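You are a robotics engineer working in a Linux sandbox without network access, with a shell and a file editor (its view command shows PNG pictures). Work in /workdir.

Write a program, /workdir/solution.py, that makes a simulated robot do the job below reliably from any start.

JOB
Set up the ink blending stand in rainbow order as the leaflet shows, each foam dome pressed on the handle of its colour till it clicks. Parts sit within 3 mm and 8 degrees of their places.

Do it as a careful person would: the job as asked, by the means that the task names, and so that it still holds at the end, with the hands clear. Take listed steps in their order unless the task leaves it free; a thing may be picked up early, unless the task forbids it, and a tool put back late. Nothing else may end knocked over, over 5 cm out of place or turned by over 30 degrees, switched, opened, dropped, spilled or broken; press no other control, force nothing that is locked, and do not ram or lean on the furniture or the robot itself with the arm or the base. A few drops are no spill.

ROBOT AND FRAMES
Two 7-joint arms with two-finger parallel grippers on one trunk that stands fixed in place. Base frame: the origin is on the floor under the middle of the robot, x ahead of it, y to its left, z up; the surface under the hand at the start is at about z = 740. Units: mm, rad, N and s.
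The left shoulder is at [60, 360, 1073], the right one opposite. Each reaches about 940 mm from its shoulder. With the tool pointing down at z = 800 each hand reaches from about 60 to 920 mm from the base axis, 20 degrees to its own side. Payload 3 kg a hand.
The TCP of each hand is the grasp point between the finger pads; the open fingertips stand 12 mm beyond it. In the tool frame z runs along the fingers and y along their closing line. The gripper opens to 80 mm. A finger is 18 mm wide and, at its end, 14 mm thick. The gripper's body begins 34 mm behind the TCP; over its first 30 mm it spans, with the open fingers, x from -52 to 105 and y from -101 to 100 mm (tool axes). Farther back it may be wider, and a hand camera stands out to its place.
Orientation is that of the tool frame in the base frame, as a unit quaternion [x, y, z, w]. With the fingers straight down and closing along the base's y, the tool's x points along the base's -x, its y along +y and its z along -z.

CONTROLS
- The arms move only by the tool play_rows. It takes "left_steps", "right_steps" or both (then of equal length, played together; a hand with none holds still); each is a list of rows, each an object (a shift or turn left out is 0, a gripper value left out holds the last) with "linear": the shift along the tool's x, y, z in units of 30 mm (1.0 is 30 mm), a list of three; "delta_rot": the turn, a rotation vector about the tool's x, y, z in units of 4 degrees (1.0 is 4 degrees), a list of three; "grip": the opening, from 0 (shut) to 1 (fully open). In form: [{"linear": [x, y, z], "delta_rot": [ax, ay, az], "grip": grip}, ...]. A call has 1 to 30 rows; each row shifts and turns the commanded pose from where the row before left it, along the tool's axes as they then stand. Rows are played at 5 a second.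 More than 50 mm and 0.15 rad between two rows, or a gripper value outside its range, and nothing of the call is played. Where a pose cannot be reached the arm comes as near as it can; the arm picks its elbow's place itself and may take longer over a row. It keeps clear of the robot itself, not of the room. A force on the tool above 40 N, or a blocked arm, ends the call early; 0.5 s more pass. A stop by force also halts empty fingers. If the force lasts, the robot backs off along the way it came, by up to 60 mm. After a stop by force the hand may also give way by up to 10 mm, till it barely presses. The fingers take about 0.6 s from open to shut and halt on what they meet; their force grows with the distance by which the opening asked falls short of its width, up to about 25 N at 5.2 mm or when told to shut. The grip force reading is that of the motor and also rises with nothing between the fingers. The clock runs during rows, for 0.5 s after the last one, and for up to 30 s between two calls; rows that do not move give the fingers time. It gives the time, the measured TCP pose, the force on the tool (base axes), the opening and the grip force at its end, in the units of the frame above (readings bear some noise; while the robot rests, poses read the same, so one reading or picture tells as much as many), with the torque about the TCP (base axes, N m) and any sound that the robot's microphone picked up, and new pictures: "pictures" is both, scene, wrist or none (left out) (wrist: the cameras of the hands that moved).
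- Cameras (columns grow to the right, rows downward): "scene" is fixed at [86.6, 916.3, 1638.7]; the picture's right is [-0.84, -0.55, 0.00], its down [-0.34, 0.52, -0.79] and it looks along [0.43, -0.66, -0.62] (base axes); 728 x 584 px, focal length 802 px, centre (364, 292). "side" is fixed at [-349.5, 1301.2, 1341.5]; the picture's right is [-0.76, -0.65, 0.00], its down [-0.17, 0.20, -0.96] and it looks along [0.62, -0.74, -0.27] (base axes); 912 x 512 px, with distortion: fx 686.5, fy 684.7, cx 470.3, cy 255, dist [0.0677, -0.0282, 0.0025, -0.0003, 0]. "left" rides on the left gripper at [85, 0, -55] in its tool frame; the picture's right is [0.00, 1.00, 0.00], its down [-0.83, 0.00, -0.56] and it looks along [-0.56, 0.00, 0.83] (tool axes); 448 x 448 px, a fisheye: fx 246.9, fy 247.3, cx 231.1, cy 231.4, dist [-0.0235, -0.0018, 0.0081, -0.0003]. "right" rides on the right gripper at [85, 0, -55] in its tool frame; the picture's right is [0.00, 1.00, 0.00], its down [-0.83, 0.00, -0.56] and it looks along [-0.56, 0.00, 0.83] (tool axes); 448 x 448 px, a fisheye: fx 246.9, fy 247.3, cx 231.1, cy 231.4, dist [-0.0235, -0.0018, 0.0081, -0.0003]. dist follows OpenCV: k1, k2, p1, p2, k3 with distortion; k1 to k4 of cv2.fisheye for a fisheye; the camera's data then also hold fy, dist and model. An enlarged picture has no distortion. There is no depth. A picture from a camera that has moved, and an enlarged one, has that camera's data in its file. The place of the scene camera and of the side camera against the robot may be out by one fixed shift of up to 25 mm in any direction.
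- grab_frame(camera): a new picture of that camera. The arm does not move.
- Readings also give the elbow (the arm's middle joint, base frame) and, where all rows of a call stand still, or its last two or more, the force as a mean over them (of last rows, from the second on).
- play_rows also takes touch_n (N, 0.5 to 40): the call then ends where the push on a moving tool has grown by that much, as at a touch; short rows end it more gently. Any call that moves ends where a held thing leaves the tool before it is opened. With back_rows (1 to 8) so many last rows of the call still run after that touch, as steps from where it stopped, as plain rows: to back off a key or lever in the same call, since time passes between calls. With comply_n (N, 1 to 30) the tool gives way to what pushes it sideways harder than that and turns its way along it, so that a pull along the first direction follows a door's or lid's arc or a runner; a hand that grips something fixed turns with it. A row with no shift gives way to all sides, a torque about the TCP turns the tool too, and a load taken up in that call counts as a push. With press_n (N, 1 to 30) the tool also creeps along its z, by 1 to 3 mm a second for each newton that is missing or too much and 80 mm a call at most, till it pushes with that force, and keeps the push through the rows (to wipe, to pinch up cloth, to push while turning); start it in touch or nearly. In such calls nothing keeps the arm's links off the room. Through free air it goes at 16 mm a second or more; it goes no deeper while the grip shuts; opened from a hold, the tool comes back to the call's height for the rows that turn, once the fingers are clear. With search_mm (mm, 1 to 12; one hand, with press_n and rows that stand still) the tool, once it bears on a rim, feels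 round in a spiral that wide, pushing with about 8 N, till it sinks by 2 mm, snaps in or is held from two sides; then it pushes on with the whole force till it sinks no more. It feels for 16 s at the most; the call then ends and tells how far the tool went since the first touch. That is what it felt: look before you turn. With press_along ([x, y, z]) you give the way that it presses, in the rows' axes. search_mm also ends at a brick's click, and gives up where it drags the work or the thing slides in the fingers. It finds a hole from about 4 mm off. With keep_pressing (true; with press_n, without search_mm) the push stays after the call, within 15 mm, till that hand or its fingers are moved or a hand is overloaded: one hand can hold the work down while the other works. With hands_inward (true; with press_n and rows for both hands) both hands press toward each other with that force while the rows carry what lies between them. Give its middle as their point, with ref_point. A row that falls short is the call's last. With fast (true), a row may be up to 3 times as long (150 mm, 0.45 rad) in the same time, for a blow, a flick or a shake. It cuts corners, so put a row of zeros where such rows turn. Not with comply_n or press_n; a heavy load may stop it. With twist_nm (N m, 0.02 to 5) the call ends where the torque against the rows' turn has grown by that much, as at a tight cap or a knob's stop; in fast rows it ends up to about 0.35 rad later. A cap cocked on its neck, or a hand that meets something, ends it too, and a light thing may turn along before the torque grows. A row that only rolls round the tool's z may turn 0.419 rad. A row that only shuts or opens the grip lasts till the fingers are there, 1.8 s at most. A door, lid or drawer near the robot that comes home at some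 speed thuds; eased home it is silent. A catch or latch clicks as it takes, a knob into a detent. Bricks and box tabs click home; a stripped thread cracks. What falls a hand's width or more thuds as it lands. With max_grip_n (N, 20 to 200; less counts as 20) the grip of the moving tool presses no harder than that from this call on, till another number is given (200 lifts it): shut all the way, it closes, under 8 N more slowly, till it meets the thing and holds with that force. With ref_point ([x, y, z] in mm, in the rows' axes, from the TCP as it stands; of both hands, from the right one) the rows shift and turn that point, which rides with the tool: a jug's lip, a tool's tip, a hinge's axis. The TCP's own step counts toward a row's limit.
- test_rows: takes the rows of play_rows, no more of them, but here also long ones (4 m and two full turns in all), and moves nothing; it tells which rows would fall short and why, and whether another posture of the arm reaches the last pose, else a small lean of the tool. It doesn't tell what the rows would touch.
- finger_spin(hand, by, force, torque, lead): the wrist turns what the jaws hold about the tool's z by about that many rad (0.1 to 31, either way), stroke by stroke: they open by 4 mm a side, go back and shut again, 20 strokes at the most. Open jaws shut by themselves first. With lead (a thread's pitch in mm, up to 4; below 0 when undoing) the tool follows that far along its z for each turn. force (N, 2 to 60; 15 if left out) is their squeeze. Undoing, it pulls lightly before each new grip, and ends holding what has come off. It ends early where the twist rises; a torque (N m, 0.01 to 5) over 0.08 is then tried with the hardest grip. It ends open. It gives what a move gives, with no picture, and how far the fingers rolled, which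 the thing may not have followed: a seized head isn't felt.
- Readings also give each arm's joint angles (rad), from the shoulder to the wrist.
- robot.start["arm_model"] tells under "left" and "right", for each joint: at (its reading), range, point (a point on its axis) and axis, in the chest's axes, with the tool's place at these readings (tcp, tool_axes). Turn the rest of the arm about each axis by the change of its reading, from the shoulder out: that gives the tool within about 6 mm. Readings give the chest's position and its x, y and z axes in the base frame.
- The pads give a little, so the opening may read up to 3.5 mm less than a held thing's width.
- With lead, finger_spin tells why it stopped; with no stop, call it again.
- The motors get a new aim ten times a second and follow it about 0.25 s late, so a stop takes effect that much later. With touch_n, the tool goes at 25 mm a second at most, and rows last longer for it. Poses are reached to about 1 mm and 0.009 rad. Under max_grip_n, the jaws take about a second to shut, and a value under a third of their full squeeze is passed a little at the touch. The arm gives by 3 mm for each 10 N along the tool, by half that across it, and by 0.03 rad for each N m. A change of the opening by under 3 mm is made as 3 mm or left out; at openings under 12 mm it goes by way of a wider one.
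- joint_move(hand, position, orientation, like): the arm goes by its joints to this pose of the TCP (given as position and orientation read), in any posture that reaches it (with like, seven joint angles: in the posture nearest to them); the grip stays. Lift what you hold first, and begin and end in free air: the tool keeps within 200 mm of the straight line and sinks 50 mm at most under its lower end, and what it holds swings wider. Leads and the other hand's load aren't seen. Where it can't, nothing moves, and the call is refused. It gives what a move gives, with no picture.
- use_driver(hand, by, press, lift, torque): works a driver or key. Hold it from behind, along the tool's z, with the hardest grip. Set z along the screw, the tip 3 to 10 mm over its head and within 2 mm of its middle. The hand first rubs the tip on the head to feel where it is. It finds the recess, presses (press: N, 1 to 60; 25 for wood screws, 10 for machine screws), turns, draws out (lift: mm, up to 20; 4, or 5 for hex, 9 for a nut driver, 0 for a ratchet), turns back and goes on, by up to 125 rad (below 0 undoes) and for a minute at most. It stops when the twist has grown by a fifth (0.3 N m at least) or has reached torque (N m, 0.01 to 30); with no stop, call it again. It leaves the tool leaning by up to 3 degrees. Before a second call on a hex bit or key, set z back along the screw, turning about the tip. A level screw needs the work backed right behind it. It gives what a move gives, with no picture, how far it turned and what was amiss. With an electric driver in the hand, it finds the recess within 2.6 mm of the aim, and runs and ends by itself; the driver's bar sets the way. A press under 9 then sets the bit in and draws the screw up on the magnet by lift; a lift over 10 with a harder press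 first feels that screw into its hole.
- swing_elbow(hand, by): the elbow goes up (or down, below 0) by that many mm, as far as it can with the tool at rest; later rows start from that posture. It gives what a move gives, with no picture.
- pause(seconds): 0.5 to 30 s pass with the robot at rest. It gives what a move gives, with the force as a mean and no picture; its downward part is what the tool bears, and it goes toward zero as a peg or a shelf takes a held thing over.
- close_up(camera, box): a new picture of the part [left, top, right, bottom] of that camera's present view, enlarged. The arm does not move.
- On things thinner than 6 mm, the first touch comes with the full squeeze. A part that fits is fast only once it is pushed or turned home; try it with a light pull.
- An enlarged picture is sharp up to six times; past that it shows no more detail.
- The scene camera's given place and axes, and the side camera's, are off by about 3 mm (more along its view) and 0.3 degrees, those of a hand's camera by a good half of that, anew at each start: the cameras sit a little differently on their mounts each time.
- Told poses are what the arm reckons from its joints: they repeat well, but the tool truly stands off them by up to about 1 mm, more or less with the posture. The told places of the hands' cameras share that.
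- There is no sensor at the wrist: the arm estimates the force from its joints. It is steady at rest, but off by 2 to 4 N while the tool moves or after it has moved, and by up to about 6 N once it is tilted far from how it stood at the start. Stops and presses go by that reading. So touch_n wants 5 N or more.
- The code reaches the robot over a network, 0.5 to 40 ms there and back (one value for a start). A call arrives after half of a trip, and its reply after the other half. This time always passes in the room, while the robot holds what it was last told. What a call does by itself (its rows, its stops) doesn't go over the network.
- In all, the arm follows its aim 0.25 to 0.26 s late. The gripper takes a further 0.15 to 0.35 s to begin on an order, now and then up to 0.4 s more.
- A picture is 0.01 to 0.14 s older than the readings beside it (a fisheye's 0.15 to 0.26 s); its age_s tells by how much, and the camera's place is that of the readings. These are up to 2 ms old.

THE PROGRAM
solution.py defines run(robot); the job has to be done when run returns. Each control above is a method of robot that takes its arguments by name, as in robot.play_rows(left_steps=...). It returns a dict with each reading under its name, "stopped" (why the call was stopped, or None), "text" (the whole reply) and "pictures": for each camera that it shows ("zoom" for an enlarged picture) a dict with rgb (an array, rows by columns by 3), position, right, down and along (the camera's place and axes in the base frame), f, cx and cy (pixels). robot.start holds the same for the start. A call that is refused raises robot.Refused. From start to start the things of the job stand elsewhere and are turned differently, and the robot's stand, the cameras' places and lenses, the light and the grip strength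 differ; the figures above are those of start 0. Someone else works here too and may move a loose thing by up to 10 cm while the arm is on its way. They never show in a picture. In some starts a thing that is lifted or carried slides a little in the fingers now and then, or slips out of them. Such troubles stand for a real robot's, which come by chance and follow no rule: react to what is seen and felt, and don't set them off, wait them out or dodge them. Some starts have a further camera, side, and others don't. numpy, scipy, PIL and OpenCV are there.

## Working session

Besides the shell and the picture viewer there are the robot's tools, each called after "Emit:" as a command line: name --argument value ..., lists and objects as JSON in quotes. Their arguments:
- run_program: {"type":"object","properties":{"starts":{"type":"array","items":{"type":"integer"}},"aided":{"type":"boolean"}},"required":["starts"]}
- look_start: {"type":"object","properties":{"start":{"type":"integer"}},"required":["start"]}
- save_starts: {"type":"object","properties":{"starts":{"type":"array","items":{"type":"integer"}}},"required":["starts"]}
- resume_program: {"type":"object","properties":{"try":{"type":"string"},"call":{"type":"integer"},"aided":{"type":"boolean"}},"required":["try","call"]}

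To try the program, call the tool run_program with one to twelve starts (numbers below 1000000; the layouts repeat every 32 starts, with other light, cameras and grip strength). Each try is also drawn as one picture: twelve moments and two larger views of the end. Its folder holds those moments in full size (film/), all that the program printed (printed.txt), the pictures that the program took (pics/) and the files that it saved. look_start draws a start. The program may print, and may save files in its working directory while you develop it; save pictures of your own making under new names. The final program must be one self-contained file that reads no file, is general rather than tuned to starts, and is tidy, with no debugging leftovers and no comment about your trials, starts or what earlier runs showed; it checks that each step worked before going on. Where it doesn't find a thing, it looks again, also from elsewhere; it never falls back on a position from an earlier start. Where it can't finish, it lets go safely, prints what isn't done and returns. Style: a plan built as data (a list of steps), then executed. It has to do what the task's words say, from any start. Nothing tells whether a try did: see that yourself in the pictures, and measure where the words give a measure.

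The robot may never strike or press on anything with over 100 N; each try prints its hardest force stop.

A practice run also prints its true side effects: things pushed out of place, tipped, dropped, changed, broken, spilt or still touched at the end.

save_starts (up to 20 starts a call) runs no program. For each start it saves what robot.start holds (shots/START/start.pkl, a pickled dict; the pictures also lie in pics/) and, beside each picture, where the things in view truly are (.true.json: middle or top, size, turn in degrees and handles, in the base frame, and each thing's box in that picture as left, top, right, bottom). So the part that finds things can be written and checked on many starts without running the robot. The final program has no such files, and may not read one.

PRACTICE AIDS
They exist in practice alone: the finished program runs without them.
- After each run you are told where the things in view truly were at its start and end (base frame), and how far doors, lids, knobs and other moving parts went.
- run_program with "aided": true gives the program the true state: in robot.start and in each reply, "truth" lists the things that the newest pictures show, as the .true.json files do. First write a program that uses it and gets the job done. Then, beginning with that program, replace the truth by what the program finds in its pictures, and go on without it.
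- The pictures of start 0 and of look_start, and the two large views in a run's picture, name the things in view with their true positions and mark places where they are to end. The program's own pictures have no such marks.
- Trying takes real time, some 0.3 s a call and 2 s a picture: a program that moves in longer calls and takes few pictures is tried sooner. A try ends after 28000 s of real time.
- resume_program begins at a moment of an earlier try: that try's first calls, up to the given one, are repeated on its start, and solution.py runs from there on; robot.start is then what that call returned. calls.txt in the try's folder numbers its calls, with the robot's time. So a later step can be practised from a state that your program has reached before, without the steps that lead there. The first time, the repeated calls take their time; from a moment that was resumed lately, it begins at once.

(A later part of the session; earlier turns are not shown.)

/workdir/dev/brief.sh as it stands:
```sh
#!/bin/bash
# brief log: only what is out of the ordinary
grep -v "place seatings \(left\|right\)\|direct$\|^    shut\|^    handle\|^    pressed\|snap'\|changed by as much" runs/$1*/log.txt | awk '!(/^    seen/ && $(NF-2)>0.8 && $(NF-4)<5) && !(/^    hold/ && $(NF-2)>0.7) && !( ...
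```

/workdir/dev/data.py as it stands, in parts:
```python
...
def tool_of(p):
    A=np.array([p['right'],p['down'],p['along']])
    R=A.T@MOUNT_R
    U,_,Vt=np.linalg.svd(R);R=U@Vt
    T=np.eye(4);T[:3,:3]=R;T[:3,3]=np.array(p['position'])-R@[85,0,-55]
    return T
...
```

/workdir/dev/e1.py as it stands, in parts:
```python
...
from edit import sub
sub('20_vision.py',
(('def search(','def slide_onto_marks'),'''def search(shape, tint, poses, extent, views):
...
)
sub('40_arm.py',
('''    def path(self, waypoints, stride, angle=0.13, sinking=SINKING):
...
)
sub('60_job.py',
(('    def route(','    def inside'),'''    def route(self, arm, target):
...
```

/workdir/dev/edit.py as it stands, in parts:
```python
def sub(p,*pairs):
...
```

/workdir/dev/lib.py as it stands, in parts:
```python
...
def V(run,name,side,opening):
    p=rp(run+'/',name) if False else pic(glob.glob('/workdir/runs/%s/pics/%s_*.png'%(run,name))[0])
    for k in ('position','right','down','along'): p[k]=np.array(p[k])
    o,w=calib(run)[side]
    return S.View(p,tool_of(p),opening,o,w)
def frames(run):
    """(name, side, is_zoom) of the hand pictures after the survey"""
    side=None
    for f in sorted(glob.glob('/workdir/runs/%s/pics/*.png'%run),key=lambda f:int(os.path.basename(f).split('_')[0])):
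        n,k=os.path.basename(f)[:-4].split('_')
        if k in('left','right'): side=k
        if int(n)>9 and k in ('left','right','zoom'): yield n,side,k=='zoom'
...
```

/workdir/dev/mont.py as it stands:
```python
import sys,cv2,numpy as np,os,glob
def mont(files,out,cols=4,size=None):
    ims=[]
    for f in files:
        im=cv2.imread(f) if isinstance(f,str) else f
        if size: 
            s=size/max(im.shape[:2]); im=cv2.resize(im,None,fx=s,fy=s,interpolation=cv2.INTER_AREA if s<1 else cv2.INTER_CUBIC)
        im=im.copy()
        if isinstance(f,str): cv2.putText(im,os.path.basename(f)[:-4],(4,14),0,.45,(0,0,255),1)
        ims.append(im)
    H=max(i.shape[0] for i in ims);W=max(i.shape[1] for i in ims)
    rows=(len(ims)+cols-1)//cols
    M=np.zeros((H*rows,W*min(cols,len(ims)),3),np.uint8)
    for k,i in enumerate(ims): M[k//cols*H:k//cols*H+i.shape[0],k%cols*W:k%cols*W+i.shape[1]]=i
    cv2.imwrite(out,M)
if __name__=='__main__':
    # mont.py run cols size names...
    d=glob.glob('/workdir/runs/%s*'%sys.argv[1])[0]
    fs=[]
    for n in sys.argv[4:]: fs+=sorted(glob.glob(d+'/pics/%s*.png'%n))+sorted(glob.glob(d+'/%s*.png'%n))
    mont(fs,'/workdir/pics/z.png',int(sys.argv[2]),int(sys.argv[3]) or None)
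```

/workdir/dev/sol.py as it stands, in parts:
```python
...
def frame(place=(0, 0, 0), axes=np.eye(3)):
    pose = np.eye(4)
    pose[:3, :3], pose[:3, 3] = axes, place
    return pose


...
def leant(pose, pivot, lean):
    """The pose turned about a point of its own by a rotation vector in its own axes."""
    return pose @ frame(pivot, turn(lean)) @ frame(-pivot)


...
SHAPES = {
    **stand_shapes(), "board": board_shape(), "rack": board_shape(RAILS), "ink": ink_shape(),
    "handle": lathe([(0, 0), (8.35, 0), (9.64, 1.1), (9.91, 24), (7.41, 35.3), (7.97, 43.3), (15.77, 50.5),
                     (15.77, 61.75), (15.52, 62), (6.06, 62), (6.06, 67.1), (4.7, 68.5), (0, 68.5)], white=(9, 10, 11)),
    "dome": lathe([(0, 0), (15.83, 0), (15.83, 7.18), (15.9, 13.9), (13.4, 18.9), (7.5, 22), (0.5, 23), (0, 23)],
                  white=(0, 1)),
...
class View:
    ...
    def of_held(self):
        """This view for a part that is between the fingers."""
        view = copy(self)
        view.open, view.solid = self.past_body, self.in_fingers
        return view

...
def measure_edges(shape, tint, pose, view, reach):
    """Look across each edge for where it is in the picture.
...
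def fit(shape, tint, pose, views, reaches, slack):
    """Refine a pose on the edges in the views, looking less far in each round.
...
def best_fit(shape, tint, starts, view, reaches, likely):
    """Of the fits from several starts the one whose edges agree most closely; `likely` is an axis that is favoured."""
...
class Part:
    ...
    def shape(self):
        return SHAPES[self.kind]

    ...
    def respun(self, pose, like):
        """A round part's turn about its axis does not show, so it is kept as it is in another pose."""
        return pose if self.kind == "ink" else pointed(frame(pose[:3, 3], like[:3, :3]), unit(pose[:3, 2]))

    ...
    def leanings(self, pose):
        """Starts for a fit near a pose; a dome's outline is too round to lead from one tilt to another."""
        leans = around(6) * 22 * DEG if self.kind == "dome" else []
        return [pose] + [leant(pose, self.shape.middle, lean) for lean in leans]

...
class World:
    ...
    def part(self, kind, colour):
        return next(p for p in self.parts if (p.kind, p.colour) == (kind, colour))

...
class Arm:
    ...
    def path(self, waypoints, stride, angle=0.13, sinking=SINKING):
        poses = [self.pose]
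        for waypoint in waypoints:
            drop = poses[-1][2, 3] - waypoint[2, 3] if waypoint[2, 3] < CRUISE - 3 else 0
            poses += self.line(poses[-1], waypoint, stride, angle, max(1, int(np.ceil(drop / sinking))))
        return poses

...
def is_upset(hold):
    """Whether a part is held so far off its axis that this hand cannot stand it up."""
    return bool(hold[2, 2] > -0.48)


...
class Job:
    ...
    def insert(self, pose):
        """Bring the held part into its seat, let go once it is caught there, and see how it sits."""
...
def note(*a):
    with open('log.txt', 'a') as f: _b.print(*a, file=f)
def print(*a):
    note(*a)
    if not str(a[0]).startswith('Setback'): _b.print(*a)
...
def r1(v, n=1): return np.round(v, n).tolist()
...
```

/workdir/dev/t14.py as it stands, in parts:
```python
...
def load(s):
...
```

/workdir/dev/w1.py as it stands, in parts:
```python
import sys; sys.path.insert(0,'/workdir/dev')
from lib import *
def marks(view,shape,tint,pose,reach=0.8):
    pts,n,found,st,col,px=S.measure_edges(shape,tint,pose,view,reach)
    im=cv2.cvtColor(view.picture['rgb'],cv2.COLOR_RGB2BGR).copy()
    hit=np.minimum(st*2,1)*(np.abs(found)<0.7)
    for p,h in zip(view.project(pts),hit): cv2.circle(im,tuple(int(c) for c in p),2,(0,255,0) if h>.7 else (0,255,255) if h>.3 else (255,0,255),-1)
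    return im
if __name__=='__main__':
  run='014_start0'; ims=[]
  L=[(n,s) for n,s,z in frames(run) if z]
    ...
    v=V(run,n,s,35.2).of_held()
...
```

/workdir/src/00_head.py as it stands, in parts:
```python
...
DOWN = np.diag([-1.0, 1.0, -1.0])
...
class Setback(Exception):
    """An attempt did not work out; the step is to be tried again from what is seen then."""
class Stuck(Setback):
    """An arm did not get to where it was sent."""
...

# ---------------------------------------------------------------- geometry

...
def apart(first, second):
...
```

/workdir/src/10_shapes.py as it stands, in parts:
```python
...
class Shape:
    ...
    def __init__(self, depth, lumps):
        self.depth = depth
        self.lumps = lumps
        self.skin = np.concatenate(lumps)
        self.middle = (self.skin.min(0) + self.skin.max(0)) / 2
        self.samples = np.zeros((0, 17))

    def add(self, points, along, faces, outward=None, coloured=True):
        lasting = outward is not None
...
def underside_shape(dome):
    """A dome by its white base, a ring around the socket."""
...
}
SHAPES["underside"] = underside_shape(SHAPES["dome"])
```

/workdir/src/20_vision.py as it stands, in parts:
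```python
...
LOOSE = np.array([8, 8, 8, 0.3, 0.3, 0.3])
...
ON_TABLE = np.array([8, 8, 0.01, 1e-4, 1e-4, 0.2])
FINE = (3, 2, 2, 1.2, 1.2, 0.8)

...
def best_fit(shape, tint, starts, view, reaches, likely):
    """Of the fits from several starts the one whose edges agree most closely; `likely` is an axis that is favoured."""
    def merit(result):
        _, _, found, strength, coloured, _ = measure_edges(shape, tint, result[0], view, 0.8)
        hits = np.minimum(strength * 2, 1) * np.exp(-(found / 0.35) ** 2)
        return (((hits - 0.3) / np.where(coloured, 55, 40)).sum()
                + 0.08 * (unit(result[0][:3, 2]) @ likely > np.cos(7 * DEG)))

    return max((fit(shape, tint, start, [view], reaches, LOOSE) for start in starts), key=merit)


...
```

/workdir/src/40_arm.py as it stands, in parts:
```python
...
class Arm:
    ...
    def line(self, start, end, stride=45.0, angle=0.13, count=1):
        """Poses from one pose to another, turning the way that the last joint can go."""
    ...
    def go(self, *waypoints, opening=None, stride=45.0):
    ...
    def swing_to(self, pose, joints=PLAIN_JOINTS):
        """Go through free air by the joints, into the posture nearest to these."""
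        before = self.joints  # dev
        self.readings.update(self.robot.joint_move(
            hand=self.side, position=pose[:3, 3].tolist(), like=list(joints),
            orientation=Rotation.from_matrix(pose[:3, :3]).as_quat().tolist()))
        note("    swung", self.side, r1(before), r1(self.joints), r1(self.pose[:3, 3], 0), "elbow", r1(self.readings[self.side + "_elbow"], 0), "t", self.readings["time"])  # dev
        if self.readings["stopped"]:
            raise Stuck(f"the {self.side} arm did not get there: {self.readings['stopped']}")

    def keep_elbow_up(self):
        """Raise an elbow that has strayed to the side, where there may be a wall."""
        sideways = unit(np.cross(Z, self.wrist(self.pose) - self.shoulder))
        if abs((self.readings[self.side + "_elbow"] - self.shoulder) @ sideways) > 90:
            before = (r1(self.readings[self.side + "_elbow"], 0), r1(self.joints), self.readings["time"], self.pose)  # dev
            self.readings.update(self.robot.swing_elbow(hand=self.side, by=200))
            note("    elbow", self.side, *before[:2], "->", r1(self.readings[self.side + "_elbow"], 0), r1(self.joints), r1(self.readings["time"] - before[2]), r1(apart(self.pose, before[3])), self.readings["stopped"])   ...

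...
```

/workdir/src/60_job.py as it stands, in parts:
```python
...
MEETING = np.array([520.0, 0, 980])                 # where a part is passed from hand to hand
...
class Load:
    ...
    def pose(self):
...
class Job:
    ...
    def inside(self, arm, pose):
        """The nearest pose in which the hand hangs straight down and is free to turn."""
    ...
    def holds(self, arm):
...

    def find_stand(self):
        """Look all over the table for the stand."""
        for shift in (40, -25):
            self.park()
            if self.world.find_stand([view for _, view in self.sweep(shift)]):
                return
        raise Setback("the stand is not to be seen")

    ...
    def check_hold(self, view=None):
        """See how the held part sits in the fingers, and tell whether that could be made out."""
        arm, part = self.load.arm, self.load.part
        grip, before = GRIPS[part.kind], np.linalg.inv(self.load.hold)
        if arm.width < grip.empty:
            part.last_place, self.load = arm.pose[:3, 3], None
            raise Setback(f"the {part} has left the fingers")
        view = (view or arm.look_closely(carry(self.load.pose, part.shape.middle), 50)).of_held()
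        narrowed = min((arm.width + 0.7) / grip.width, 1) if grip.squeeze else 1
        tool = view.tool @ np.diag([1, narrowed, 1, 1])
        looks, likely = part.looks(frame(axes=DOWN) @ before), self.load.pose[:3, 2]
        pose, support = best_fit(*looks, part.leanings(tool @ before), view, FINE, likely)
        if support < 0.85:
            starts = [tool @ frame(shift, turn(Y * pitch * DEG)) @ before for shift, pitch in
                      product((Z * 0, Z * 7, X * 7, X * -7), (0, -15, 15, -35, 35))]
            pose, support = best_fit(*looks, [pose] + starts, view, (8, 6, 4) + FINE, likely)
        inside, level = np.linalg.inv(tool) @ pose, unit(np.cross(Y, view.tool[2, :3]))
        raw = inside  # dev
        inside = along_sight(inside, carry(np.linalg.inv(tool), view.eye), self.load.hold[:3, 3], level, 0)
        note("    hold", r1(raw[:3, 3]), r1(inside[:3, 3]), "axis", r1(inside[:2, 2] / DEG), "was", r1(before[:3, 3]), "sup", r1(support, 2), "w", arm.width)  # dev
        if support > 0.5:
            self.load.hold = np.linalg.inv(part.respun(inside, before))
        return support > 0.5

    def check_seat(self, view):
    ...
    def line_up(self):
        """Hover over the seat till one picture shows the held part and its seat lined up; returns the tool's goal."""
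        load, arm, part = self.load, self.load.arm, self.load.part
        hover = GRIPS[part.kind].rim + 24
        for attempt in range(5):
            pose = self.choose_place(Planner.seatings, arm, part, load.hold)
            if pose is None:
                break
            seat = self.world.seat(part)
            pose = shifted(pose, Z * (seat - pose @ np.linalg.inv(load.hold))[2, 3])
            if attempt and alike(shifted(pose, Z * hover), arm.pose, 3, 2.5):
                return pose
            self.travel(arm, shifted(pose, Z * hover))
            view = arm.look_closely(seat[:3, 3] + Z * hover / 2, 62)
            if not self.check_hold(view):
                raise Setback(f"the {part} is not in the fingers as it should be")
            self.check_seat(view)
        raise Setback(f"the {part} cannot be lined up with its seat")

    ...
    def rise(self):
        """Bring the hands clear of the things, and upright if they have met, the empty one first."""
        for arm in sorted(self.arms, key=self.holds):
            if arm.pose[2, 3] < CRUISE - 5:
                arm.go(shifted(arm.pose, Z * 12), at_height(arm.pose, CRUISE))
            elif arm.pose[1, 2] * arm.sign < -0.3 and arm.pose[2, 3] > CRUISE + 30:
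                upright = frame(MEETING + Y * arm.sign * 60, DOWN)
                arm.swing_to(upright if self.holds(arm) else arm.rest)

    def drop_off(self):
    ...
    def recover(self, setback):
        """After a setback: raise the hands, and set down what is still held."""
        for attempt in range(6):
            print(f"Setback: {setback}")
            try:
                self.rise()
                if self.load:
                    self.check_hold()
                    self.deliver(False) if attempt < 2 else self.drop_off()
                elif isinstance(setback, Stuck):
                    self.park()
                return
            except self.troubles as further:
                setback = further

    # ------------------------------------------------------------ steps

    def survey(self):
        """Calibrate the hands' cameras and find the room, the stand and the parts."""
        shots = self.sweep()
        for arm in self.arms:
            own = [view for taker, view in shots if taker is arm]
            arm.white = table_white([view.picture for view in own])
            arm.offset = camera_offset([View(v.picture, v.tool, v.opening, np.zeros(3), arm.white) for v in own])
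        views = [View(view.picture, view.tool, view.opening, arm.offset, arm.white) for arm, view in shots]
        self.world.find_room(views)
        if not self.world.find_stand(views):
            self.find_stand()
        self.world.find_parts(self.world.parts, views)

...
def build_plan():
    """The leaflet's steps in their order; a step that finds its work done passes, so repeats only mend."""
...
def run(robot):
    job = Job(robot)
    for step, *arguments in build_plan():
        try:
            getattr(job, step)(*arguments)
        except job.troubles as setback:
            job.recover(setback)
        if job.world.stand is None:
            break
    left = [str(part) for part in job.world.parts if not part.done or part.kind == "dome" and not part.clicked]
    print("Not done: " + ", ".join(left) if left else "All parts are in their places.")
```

```bash
cd /workdir && grep -n "found no way" -B6 -A1 runs/018_start6/log.txt | cut -c1-190 | head -16; grep -n "orange dome  t 637" -A32 runs/018_start3/log.txt | cut -c1-150; grep -h "    elbow " runs/018_start[36]/log.txt | cut -c1-190 | head -12; grep -c "    elbow " runs/018*/log.txt
```

```text
30-    hold [-0.4, -0.3, -8.8] [-0.8, -0.3, -8.5] axis [1.7, 0.2] was [-0.8, -0.6, -8.2] sup 1.0 w 36.0
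31-    swung left [1.5, 0.2, -1.0, 2.2, 0.2, 0.9, 1.0] [-0.1, 0.3, 0.4, 2.3, 1.8, 1.3, -0.6] [520.0, 1.0, 980.0] elbow [240.0, 336.0, 1345.0] t 157.8
32-    hold [-0.1, -0.3, -8.6] [-0.2, -0.3, -8.5] axis [3.0, 0.6] was [-0.8, -0.3, -8.5] sup 0.99 w 36.0
33-    swung right [-0.2, -0.5, -0.2, 2.7, -0.1, 1.0, -0.3] [-0.2, 0.3, 0.2, 2.4, 1.6, 1.5, -2.1] [519.0, -148.0, 981.0] elbow [219.0, -376.0, 1358.0] t 161.1
34-    taken True [0.9, -0.4, 0.6] 35.2 36.0 [-1.3, 1.0, 2.8] [2.4, 0.8, -0.2] sight [0.01, -1.0, -0.01] [0.01, 1.0, -0.01]
35-    swung left [-0.2, 0.3, 0.3, 2.4, 1.6, 1.5, -0.6] [-0.4, -0.5, 0.1, 2.7, 0.0, 1.0, -0.4] [400.0, 480.0, 1030.0] elbow [-22.0, 317.0, 1386.0] t 174.2
36:Setback: it found no way there; nothing moved
37:Setback: it found no way there; nothing moved
38:Setback: it found no way there; nothing moved
39:Setback: it found no way there; nothing moved
40:Setback: it found no way there; nothing moved
41:Setback: it found no way there; nothing moved
42-red ink  t 174.2 q3 [0.1, 0.4] real 297
171:orange dome  t 637.3 q3 [-0.7, 0.5] real 1054
172-    grasp right c0.7 [424.0, 228.0, 755.0] tilt 0 roll -43 bend 38 o43 direct
173-    seen orange dome [424.2, 227.9, 741.0] tilt 0.4 sup 1.0 moved 0.9
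174-    grasp right c0.0 [424.0, 228.0, 755.0] tilt 0 roll -43 bend 39 o43 direct
175-    seen orange dome [424.5, 228.0, 741.0] tilt 0.6 sup 1.0 moved 0.3
176-    shut 24.8 11.2 at [-0.4, -0.5, -0.2]
177-    hold [-0.3, 0.1, 14.1] [-0.5, 0.1, 14.3] axis [0.0, 0.0] was [-0.6, -0.1, 14.3] sup 0.98 w 24.8
178-    place seatings right c0.8 [663.0, -12.0, 825.0] tilt 0 roll -30 bend 45 o0
179-    place seatings right c0.0 [663.0, -12.0, 825.0] tilt 0 roll -30 bend 45 o0
180-    hold [2.0, 1.1, 12.8] [0.6, 1.1, 13.7] axis [-2.1, -3.1] was [-0.5, 0.1, 14.3] sup 0.89 w 24.8
181-    handle [[1.4, -0.7, 0.1], [0.4, 0.2, 62.1]] sup 0.91
182-    place seatings right c0.7 [663.0, -12.0, 826.0] tilt 3 roll -30 bend 40 o0
183-    hold [0.4, 0.5, 13.6] [0.2, 0.5, 13.7] axis [0.0, 0.2] was [0.6, 1.1, 13.7] sup 0.9 w 24.8
184-    handle [[1.1, -0.5, 0.1], [0.3, 0.2, 62.1]] sup 0.93
185-    place seatings right c0.3 [664.0, -12.0, 824.0] tilt 0 roll -30 bend 45 o0
186-    hold [3.9, 1.5, 12.2] [1.9, 1.6, 13.5] axis [-3.9, -4.7] was [0.2, 0.5, 13.7] sup 0.88 w 24.8
187-    handle [[1.2, -1.4, 0.3], [0.3, -0.6, 62.3]] sup 0.9
188-    place seatings right c1.2 [664.0, -11.0, 826.0] tilt 6 roll -31 bend 37 o0
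189-    hold [0.2, 0.4, 14.1] [0.7, 0.3, 13.8] axis [0.2, 0.8] was [1.9, 1.6, 13.5] sup 0.93 w 24.8
190-    handle [[0.8, -0.3, 0.1], [0.3, 0.2, 62.1]] sup 0.91
191-    place seatings right c0.6 [664.0, -11.0, 824.0] tilt 0 roll -30 bend 45 o0
192-    hold [3.6, 1.2, 12.0] [2.2, 1.3, 12.9] axis [-3.7, -3.5] was [0.7, 0.3, 13.8] sup 0.95 w 24.8
193-    handle [[1.5, -0.7, 0.2], [0.4, 0.1, 62.2]] sup 0.89
194-Setback: the orange dome cannot be lined up with its seat
195-    hold [0.2, 0.1, 13.8] [0.9, 0.1, 13.3] axis [0.3, 0.5] was [2.2, 1.3, 12.9] sup 0.93 w 24.8
196-    place standings right c0.3 [424.0, 229.0, 754.0] tilt 0 roll -28 bend 39 o0
197-    hold [0.2, 0.7, 13.8] [0.9, 0.7, 13.4] axis [-0.6, -1.1] was [0.9, 0.1, 13.3] sup 0.95 w 24.8
198-orange dome  t 679.6 q3 [-0.7, 0.5] real 1129
199-    grasp right c0.1 [424.0, 229.0, 755.0] tilt 0 roll -28 bend 39 o43 direct
200-    seen orange dome [425.2, 229.5, 741.4] tilt 0.2 sup 1.0 moved 1.8
201-    grasp right c0.0 [425.0, 229.0, 756.0] tilt 0 roll -28 bend 39 o43 direct
202-    seen orange dome [424.9, 229.6, 741.3] tilt 0.1 sup 1.0 moved 0.4
203-    shut 24.8 12.4 at [-0.2, -0.1, -0.4]
    elbow right [-21.0, -301.0, 1384.0] [-0.0, -0.4, 0.8, 2.6, 0.4, 0.9, 0.5] -> [29.0, -355.0, 1398.0] [0.5, -0.3, 0.2, 2.6, 0.1, 0.9, 0.7] 1.4 0.3 None
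    elbow left [334.0, 348.0, 1251.0] [-0.2, 0.8, 0.7, 1.9, -0.1, 0.4, -1.1] -> [300.0, 274.0, 1277.0] [0.2, 0.6, 0.3, 1.8, 0.6, 0.5, -1.5] 1.5 0.3 None
    elbow right [244.0, -303.0, 1337.0] [0.6, 0.4, -0.7, 2.3, 0.9, 0.5, -0.4] -> [241.0, -325.0, 1342.0] [0.4, 0.4, -0.5, 2.3, 0.8, 0.5, -0.3] 1.0 0.5 None
    elbow left [247.0, 223.0, 1303.0] [0.4, 0.6, 0.7, 1.9, -0.5, 0.8, -0.0] -> [194.0, 191.0, 1318.0] [0.8, 0.5, 0.3, 1.9, -0.2, 0.8, -0.2] 1.3 0.4 None
runs/018_start0/log.txt:0
runs/018_start3/log.txt:0
runs/018_start5/log.txt:0
runs/018_start6/log.txt:4
```

```bash
cd /workdir && for s in 0 5; do echo "== $s"; dev/brief.sh 018_start$s 130 | grep -v "swung\|^ elbow [lr]\|^ grasp\|UPSET done\|^ place\|^ taken True\|^ seen.*sup \(1.0\|0.9\)" ; done
```

```text
== 0
UPSET red ink head
red ink t 84.0 q3 [-0.2, 0.1]
 studied red ink [426.0, 84.0, 750.0] 3 sup [0.86] ([425.0, 83.4, 753.8], [-0.02, 0.04, -1.0])
Setback: it found no way there; nothing moved
red ink t 166.1 q3 [-0.2, 0.1]
UPSET orange ink side
 hold [-0.5, -0.4, 26.5] [-0.5, -0.4, 26.6] axis [0.4, -0.0] was [-0.4, -0.4, 26.5] sup 0.7 w 35.2
 stuck right [447.1, 202.8, 915.8] for [448.0, 204.0, 830.0] [0.9, 1.2, 0.3, 0.5, -0.2, 2.0, 0.1]
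Setback: the right arm did not get there: out of reach
 hold [-0.5, -0.4, 26.7] [-0.5, -0.4, 26.7] axis [0.4, -0.0] was [-0.6, -0.1, 26.6] sup 0.68 w 35.2
orange ink t 230.1 q3 [-0.4, 0.4]
 hold [0.4, -0.4, 26.3] [0.0, -0.4, 26.5] axis [0.0, -0.2] was [-0.4, 0.1, 26.7] sup 0.65 w 35.2
 stand [0.2, -2.9, -0.0] sup 0.93
UPSET red handle side
 stuck left [370.7, -332.0, 914.4] for [371.7, -333.1, 830.0] [0.8, 0.9, 0.5, 1.2, -0.4, 1.1, 0.2]
Setback: the left arm did not get there: out of reach
red handle t 300.9 q3 [0.5, -0.3]
UPSET red dome head
Setback: it found no way there; nothing moved
Setback: it found no way there; nothing moved
Setback: it found no way there; nothing moved
 hold [2.5, 1.0, -5.6] [1.5, 1.1, -5.0] axis [-4.9, 3.5] was [0.4, -0.4, -8.1] sup 0.54 w 24.6
red dome t 396.3 q3 [-0.2, 0.1]
 studied red dome [424.0, 84.0, 765.0] 3 sup [0.84, 0.97] ([423.9, 83.5, 753.3], [-0.0, -0.01, -1.0])
 seen red dome [422.6, 83.1, 765.3] tilt 179.6 sup 0.76 moved 0.8
 hold [-1.4, 0.3, -5.1] [-0.2, 0.3, -5.9] axis [-1.6, 0.9] was [0.1, 0.0, -6.8] sup 0.62 w 24.3
orange handle t 482.2 q3 [0.1, -0.3]
UPSET orange dome side
 stuck left [370.7, -331.9, 913.3] for [371.7, -333.1, 830.0] [0.8, 0.9, 0.5, 1.2, -0.4, 1.2, 0.2]
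Setback: the left arm did not get there: out of reach
orange dome t 554.2 q3 [0.4, -0.6]
Not done: yellow ink, green ink, blue ink, purple ink, yellow handle, green handle, blue handle, purple handle, orange dome, yello
== 5
UPSET red ink head
red ink t 78.2 q3 [-0.2, 0.1]
 studied red ink [449.0, 107.0, 751.0] 3 sup [0.94] ([448.6, 108.0, 752.4], [-0.0, 0.01, -1.0])
Setback: it found no way there; nothing moved
Setback: it found no way there; nothing moved
Setback: it found no way there; nothing moved
Setback: it found no way there; nothing moved
Setback: it found no way there; nothing moved
Setback: it found no way there; nothing moved
red ink t 145.0 q3 [0.3, 0.1]
 ! t 151.8 {'heard': 'thud'} [0.0, 1.6, 0.7]
 studied red ink [565.0, 113.0, 765.0] 3 sup [0.98] ([562.1, 113.9, 767.4], [0.97, 0.26, 0.01])
UPSET orange ink side
 stuck right [447.4, 107.6, 914.9] for [448.0, 108.0, 830.0] [0.8, 1.3, 0.4, 0.5, -0.3, 2.3, 0.1]
Setback: the right arm did not get there: out of reach
orange ink t 279.6 q3 [-0.3, 0.5]
 stand [1.3, 2.8, 0.0] sup 0.95
UPSET red handle side
 stuck left [449.9, -276.7, 915.8] for [448.0, -276.0, 830.0] [1.0, 1.2, 0.1, 0.4, -0.1, 1.7, 0.0]
Setback: the left arm did not get there: out of reach
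red handle t 346.6 q3 [-0.0, -0.2]
UPSET red dome head
 hold [3.8, 0.0, -3.8] [2.0, -0.0, -2.6] axis [-3.8, 1.3] was [0.8, 0.2, -6.2] sup 0.51 w 25.5
red dome t 441.6 q3 [-0.2, 0.1]
 studied red dome [448.0, 112.0, 765.0] 3 sup [0.83, 0.99] ([449.9, 110.5, 751.3], [-0.12, -0.25, -0.96])
 seen red dome [450.5, 111.7, 764.2] tilt 163.2 sup 0.66 moved 0.5
 hold [-2.7, -0.7, -5.8] [-2.7, -0.7, -5.8] axis [18.0, -0.1] was [-2.7, -0.7, -5.8] sup 0.0 w 25.8
 hold [2.3, -0.1, -1.9] [2.3, -0.1, -1.9] axis [14.4, -1.1] was [-2.7, -0.7, -5.8] sup 0.49 w 25.8
orange handle t 529.5 q3 [-0.2, 0.1]
UPSET orange dome side
 stuck right [688.2, 11.4, 915.0] for [688.0, 12.0, 830.0] [0.4, 1.2, 0.3, 0.5, -0.3, 1.8, 0.1]
Setback: the right arm did not get there: out of reach
orange dome t 597.8 q3 [-0.7, 0.3]
 down nudge -1.1 [-0.1, 0.4, 7.8] F [0.7, -0.6, -2.4] click False w 30.4
 down nudge 1.1 [0.2, -0.0, 2.2] F [0.1, -0.1, 3.2] click False w 30.4
Not done: yellow ink, green ink, blue ink, purple ink, yellow handle, green handle, blue handle, purple handle, orange dome, yello
```

```bash
cd /workdir && cat > dev/w7.py <<'EOF'
import sys; sys.path.insert(0,'/workdir/dev')
from lib import *
from w1 import marks
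def times(run): return {l.split()[0]:float(l.split()[1]) for l in open('/workdir/runs/%s/calls.txt'%run) if l[0].isdigit()}
def merit(shape,tint,pose,view):
    _,_,found,strength,coloured,_=S.measure_edges(shape,tint,pose,view,0.8)
    hits=np.minimum(strength*2,1)*np.exp(-(found/0.35)**2)
    return ((hits-0.3)/np.where(coloured,55,40)).sum()
if __name__=='__main__':
  ims=[]
  for run,col,t0,t1,w in (('018_start3','orange',645,672,24.8),('018_start5','orange',605,653,24.5),('018_start0','orange',560,624,24.5),('018_start6','orange',703,729,24.5)):
    T=times(run); k=0
    for n,s,z in frames(run):
        if not z or not t0<T[n.lstrip('0')]<t1: continue
        v=V(run,n,s,w).of_held(); sh=S.SHAPES['dome']
        if v.tool[2,3]<790: continue
        tool=v.tool@np.diag([1,(w+.7)/31.7,1,1]); out=[]
        start=tool@S.frame((-.3,0,14.2),S.DOWN)
        free,sup=S.best_fit(sh,col,S.Part('dome',col).leanings(start),v,S.FINE,-v.tool[:3,2])
        if sup<.5: continue
        i=np.linalg.inv(tool)@free; out.append('free %s %s s%.2f m%.2f'%(i[:3,3].round(1),(i[:2,2]/S.DEG).round(0),sup,merit(sh,col,free,v)))
        for d in (0,6,-6):
            st=S.leant(start,sh.middle,S.Y*d*S.DEG)
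            p,sup=S.fit(sh,col,st,[v],S.FINE,np.array([8,8,8,1e-4,1e-4,1e-4])); i=np.linalg.inv(tool)@p
            out.append('%d: %s s%.2f m%.2f'%(d,i[:3,3].round(1) if not d else '',sup,merit(sh,col,p,v)))
            if d==0 and run[-1]=='3' and len(ims)<4: ims.append(marks(v,sh,col,p))
        print(run[-1],n,' | '.join(out)); k+=1
        if k>4: break
  mont(ims,'/workdir/pics/z.png',4,330)
EOF
python3 dev/w7.py
```

```text
3 392 free [16.6  0.   6.4] [-14.  -1.] s0.73 m0.12 | 0: [14.8 -0.1  3.1] s0.71 m0.11 | 6:  s0.72 m0.13 | -6:  s0.71 m0.10
3 415 free [-2.6 -0.  15.5] [10.  0.] s0.93 m0.45 | 0: [ 4.9  0.2 11.7] s0.88 m0.05 | 6:  s0.60 m-0.01 | -6:  s0.93 m0.21Traceback (most recent call last):
  File "/workdir/dev/w7.py", line 14, in <module>
    if not z or not t0<T[n.lstrip('0')]<t1: continue
                       ~^^^^^^^^^^^^^^^
KeyError: '542'
```

View /workdir/pics/z.png

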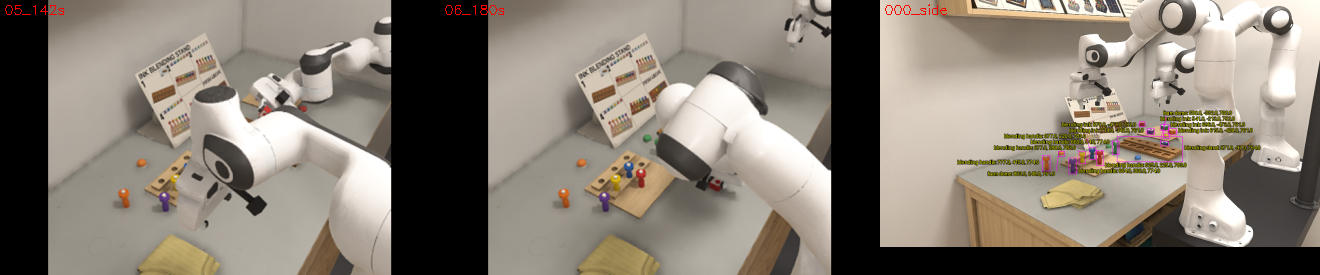

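```bash
cd /workdir && python3 - <<'EOF'
s=open('dev/w7.py').read()
s=s.replace("(('018_start3','orange',645,672,24.8),('018_start5','orange',605,653,24.5),('018_start0','orange',560,624,24.5),('018_start6','orange',703,729,24.5))","(('018_start3','orange',(663,-12,857),0,24.8),('018_start5','orange',(533,-47,857),0,24.5),('018_start0','orange',(648,-137,857),0,24.5),('018_start6','orange',(539,-84,857),0,24.5),('018_start3','red',(663,40,857),0,24.8),('018_start0','red',(700,-137,857),0,24.5))")
s=s.replace("if not z or not t0<T[n.lstrip('0')]<t1: continue","if not z or np.linalg.norm(tool_of(pic('/workdir/runs/%s/pics/%s_zoom.png'%(run,n)))[:3,3]-t0)>5: continue")
open('dev/w7.py','w').write(s)
EOF
python3 dev/w7.py
```

```text
3 447 free [ 1.9  0.9 12.8] [-2. -3.] s0.90 m0.42 | 0: [ 0.2  0.1 13.7] s0.91 m0.38 | 6:  s0.89 m0.23 | -6:  s0.89 m0.11
3 450 free [ 0.   0.1 13.8] [0. 0.] s0.89 m0.50 | 0: [ 0.1  0.1 13.8] s0.92 m0.50 | 6:  s0.88 m0.09 | -6:  s0.91 m0.12
3 453 free [ 4.   1.6 11.8] [-5. -5.] s0.87 m0.36 | 0: [ 0.1  0.1 13.8] s0.96 m0.40 | 6:  s0.87 m0.21 | -6:  s0.95 m0.14
3 456 free [ 0.1  0.2 13.7] [0. 0.] s0.89 m0.53 | 0: [ 0.2  0.1 13.7] s0.86 m0.51 | 6:  s0.79 m0.14 | -6:  s0.86 m0.10
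3 460 free [ 3.3  1.3 12.2] [-4. -4.] s0.92 m0.36 | 0: [-0.1  0.1 13.9] s0.95 m0.36 | 6:  s0.88 m0.28 | -6:  s0.96 m0.12
5 435 free [ 1.8  0.6 13.5] [-2. -1.] s0.98 m0.54 | 0: [ 0.9 -0.  13.8] s0.92 m0.46 | 6:  s0.92 m0.24 | -6:  s0.76 m0.13
5 442 free [ 6.3  0.9 11. ] [-7. -2.] s1.00 m0.36 | 0: [ 1.6  0.  13.3] s0.80 m0.25 | 6:  s0.91 m0.08 | -6:  s0.60 m0.07
5 450 free [ 4.7  0.8 11.8] [-6. -1.] s1.00 m0.30 | 0: [ 1.2  0.  13.5] s0.84 m0.25 | 6:  s0.82 m0.07 | -6:  s0.60 m0.08
0 426 free [ 1.7 -0.  14.4] [-1. -0.] s0.96 m0.56 | 0: [ 1.2  0.  14.6] s0.96 m0.54 | 6:  s0.95 m0.27 | -6:  s0.94 m0.12
0 429 free [ 1.7  0.1 15.9] [-1. -1.] s0.91 m0.56 | 0: [ 1.2  0.1 16.2] s0.90 m0.54 | 6:  s0.92 m0.31 | -6:  s0.65 m0.22
6 488 free [-0.2  0.1 14.1] [ 0. -0.] s0.96 m0.55 | 0: [ 0.1  0.  14. ] s0.96 m0.55 | 6:  s0.81 m0.28 | -6:  s0.72 m0.25
0 336 free [-0.6  0.1 13.2] [-0. -2.] s1.00 m0.44 | 0: [-0.8 -0.1 13.3] s0.98 m0.45 | 6:  s0.99 m0.22 | -6:  s0.98 m0.14
```

View /workdir/pics/z.png

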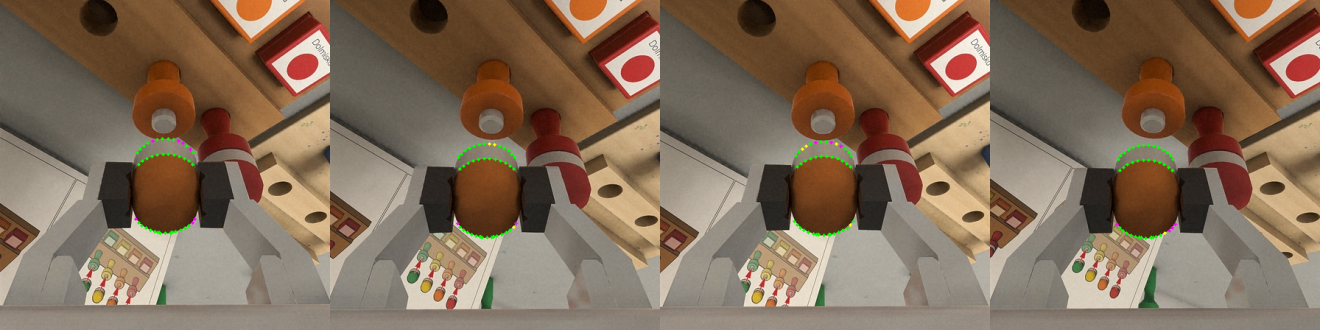

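```bash
cd /workdir && cat > /tmp/e.py <<'EOF'
import sys; sys.path.insert(0,'/workdir/dev')
from edit import sub
sub('00_head.py',('''# ---------------------------------------------------------------- geometry''','''class GiveUp(Exception):
    """The job cannot be carried on."""


# ---------------------------------------------------------------- geometry'''))
sub('10_shapes.py',('''        self.samples = np.zeros((0, 17))
''','''        self.samples = np.zeros((0, 17))
        self.steadiness = 0.0   # how much better a fit has to be if it is to turn the body
'''),
('''SHAPES["underside"] = underside_shape(SHAPES["dome"])''','''SHAPES["underside"] = underside_shape(SHAPES["dome"])
SHAPES["dome"].steadiness = SHAPES["underside"].steadiness = 0.12'''))
sub('20_vision.py',
('FINE = (','UNTURNED = np.array([8, 8, 8, 1e-4, 1e-4, 1e-4])\nFINE = ('),
('''    return max((fit(shape, tint, start, [view], reaches, LOOSE) for start in starts), key=merit)''',
'''    free = max((fit(shape, tint, start, [view], reaches, LOOSE) for start in starts), key=merit)
    steady = fit(shape, tint, starts[0], [view], reaches, UNTURNED)
    return steady if merit(steady) + shape.steadiness > merit(free) else free'''))
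sub('40_arm.py',
(('        """Go through free air by the joints','    def keep_elbow_up'),'''        """Go through free air by the joints, into the posture nearest to these; failing that, along a line."""
        before = self.joints  # dev
        try:
            self.readings.update(self.robot.joint_move(
                hand=self.side, position=pose[:3, 3].tolist(), like=list(joints),
                orientation=Rotation.from_matrix(pose[:3, :3]).as_quat().tolist()))
        except self.robot.Refused:
            note("    joint_move refused", self.side, r1(before), r1(pose[:3, 3], 0))  # dev
            self.go(pose)
            self.keep_elbow_up()
        note("    swung", self.side, r1(before), r1(self.joints), r1(self.pose[:3, 3], 0), "elbow", r1(self.readings[self.side + "_elbow"], 0), "t", self.readings["time"])  # dev
        if apart(self.pose, pose) > 8:
            raise Stuck(f"the {self.side} arm did not get there: {self.readings['stopped']}")

'''))
sub('60_job.py',
('''                upright = frame(MEETING + Y * arm.sign * 60, DOWN)
                arm.swing_to(upright if self.holds(arm) else arm.rest)
''','''                if self.holds(arm):
                    arm.go(self.inside(arm, arm.pose))
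                else:
                    arm.swing_to(arm.rest)
'''),
('''        if support > 0.5:
            self.load.hold = np.linalg.inv(part.respun(inside, before))
        return support > 0.5
''','''        clear = support > (0.75 if is_upset(self.load.hold) else 0.5)
        if clear:
            self.load.hold = np.linalg.inv(part.respun(inside, before))
        return clear
'''),
('arm.pose, 3, 2.5):','arm.pose, 2 + attempt, 2.5 * attempt):'),
('''                setback = further
''','''                setback = further
        if self.load:
            raise GiveUp(f"the {self.load.part} cannot be set down")
'''),
('''        if not self.world.find_stand(views):
            self.find_stand()
        self.world.find_parts''','''        if not self.world.find_stand(views):
            self.find_stand(GiveUp)
        self.world.find_parts'''),
('def find_stand(self):','def find_stand(self, failure=Setback):'),
('raise Setback("the stand is not to be seen")','raise failure("the stand is not to be seen")'),
(('    for step, *arguments in build_plan():','    left = [str'),'''    try:
        for step, *arguments in build_plan():
            try:
                getattr(job, step)(*arguments)
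            except job.troubles as setback:
                job.recover(setback)
    except GiveUp as reason:
        print(f"Stopped: {reason}")
'''))
EOF
python3 /tmp/e.py && python3 build.py dev && python3 -c "import solution" && sed -n 1,40p dev/t9.py | cut -c1-200
```

```text
import sys,time,pickle; sys.path.insert(0,'/workdir/dev')
from data import *; import sol as S
from mont import mont
def views_of(d):
    V=survey(d);out=[]
    for h in ('left','right'):
        P=[p for k,p in V if k==h]
        white=S.table_white(P)
        off=S.camera_offset([S.View(p,tool_of(p),80,np.zeros(3),white) for p in P])
        out+=[S.View(p,tool_of(p),80,off,white) for p in P]
        print(' ',h,white,off.round(2),end='')
    print()
    return out
if __name__=='__main__':
  for d in survey_runs():
    s=start_of(d)
    if sys.argv[1:] and str(s) not in sys.argv[1:]: continue
    t0=time.time();print('start',s)
    views=views_of(d);W=S.World();W.find_room(views);t1=time.time()
    ok=W.find_stand(views);t2=time.time();W.find_parts(W.parts,views);T=truth(s)
    yaw=lambda p:np.degrees(np.arctan2(p[1,0],p[0,0]))
    print('  leaflet',W.leaflet[:2,3],round(yaw(W.leaflet)),'walls',W.back_wall,W.right_wall,'boards',[(sh,P[:2,3].round(1).tolist(),round(yaw(P),1).item()) for sh,P in W.boards],'stand err',(W.stand[
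    E=[]
    for p in W.parts:
        if p.pose is None: print('  MISSING',p);continue
        t=T.get((p.kind,p.colour))
        if t:
            e=p.middle-t['centre'];dt=np.degrees(S.tilt_of(p.pose))-t['tilt'];dy=(yaw(p.pose)-t['yaw']+45)%90-45 if p.kind=='ink' else 0
            E.append(e)
            if np.linalg.norm(e)>2.5 or abs(dt)>7 or abs(dy)>4 or p.support<.7: print('  ',p,'err',e.round(1),'tilt',t['tilt'],round(dt),'yaw',round(dy),round(p.support,2))
        elif p.support<.7: print('  ',p,round(p.support,2))
    print('  mean err',np.mean(E,0).round(2),np.std(E,0).round(2))
    pickle.dump(W,open('/workdir/dev/world%d.pkl'%s,'wb'))
```

```bash
cd /workdir && ls && wc -l src/*.py solution.py && ls runs | tail -12
```

```text
build.py
dev
old
pics
runs
shots
solution.py
src
start0
   122 src/00_head.py
   170 src/10_shapes.py
   333 src/20_vision.py
   304 src/30_world.py
   186 src/40_arm.py
   222 src/50_grasps.py
   616 src/60_job.py
  1970 solution.py
  3923 total
015_start2
015_start4
015_start6
016_start0
017_start0
017_start2
017_start4
017_start6
018_start0
018_start3
018_start5
018_start6
```

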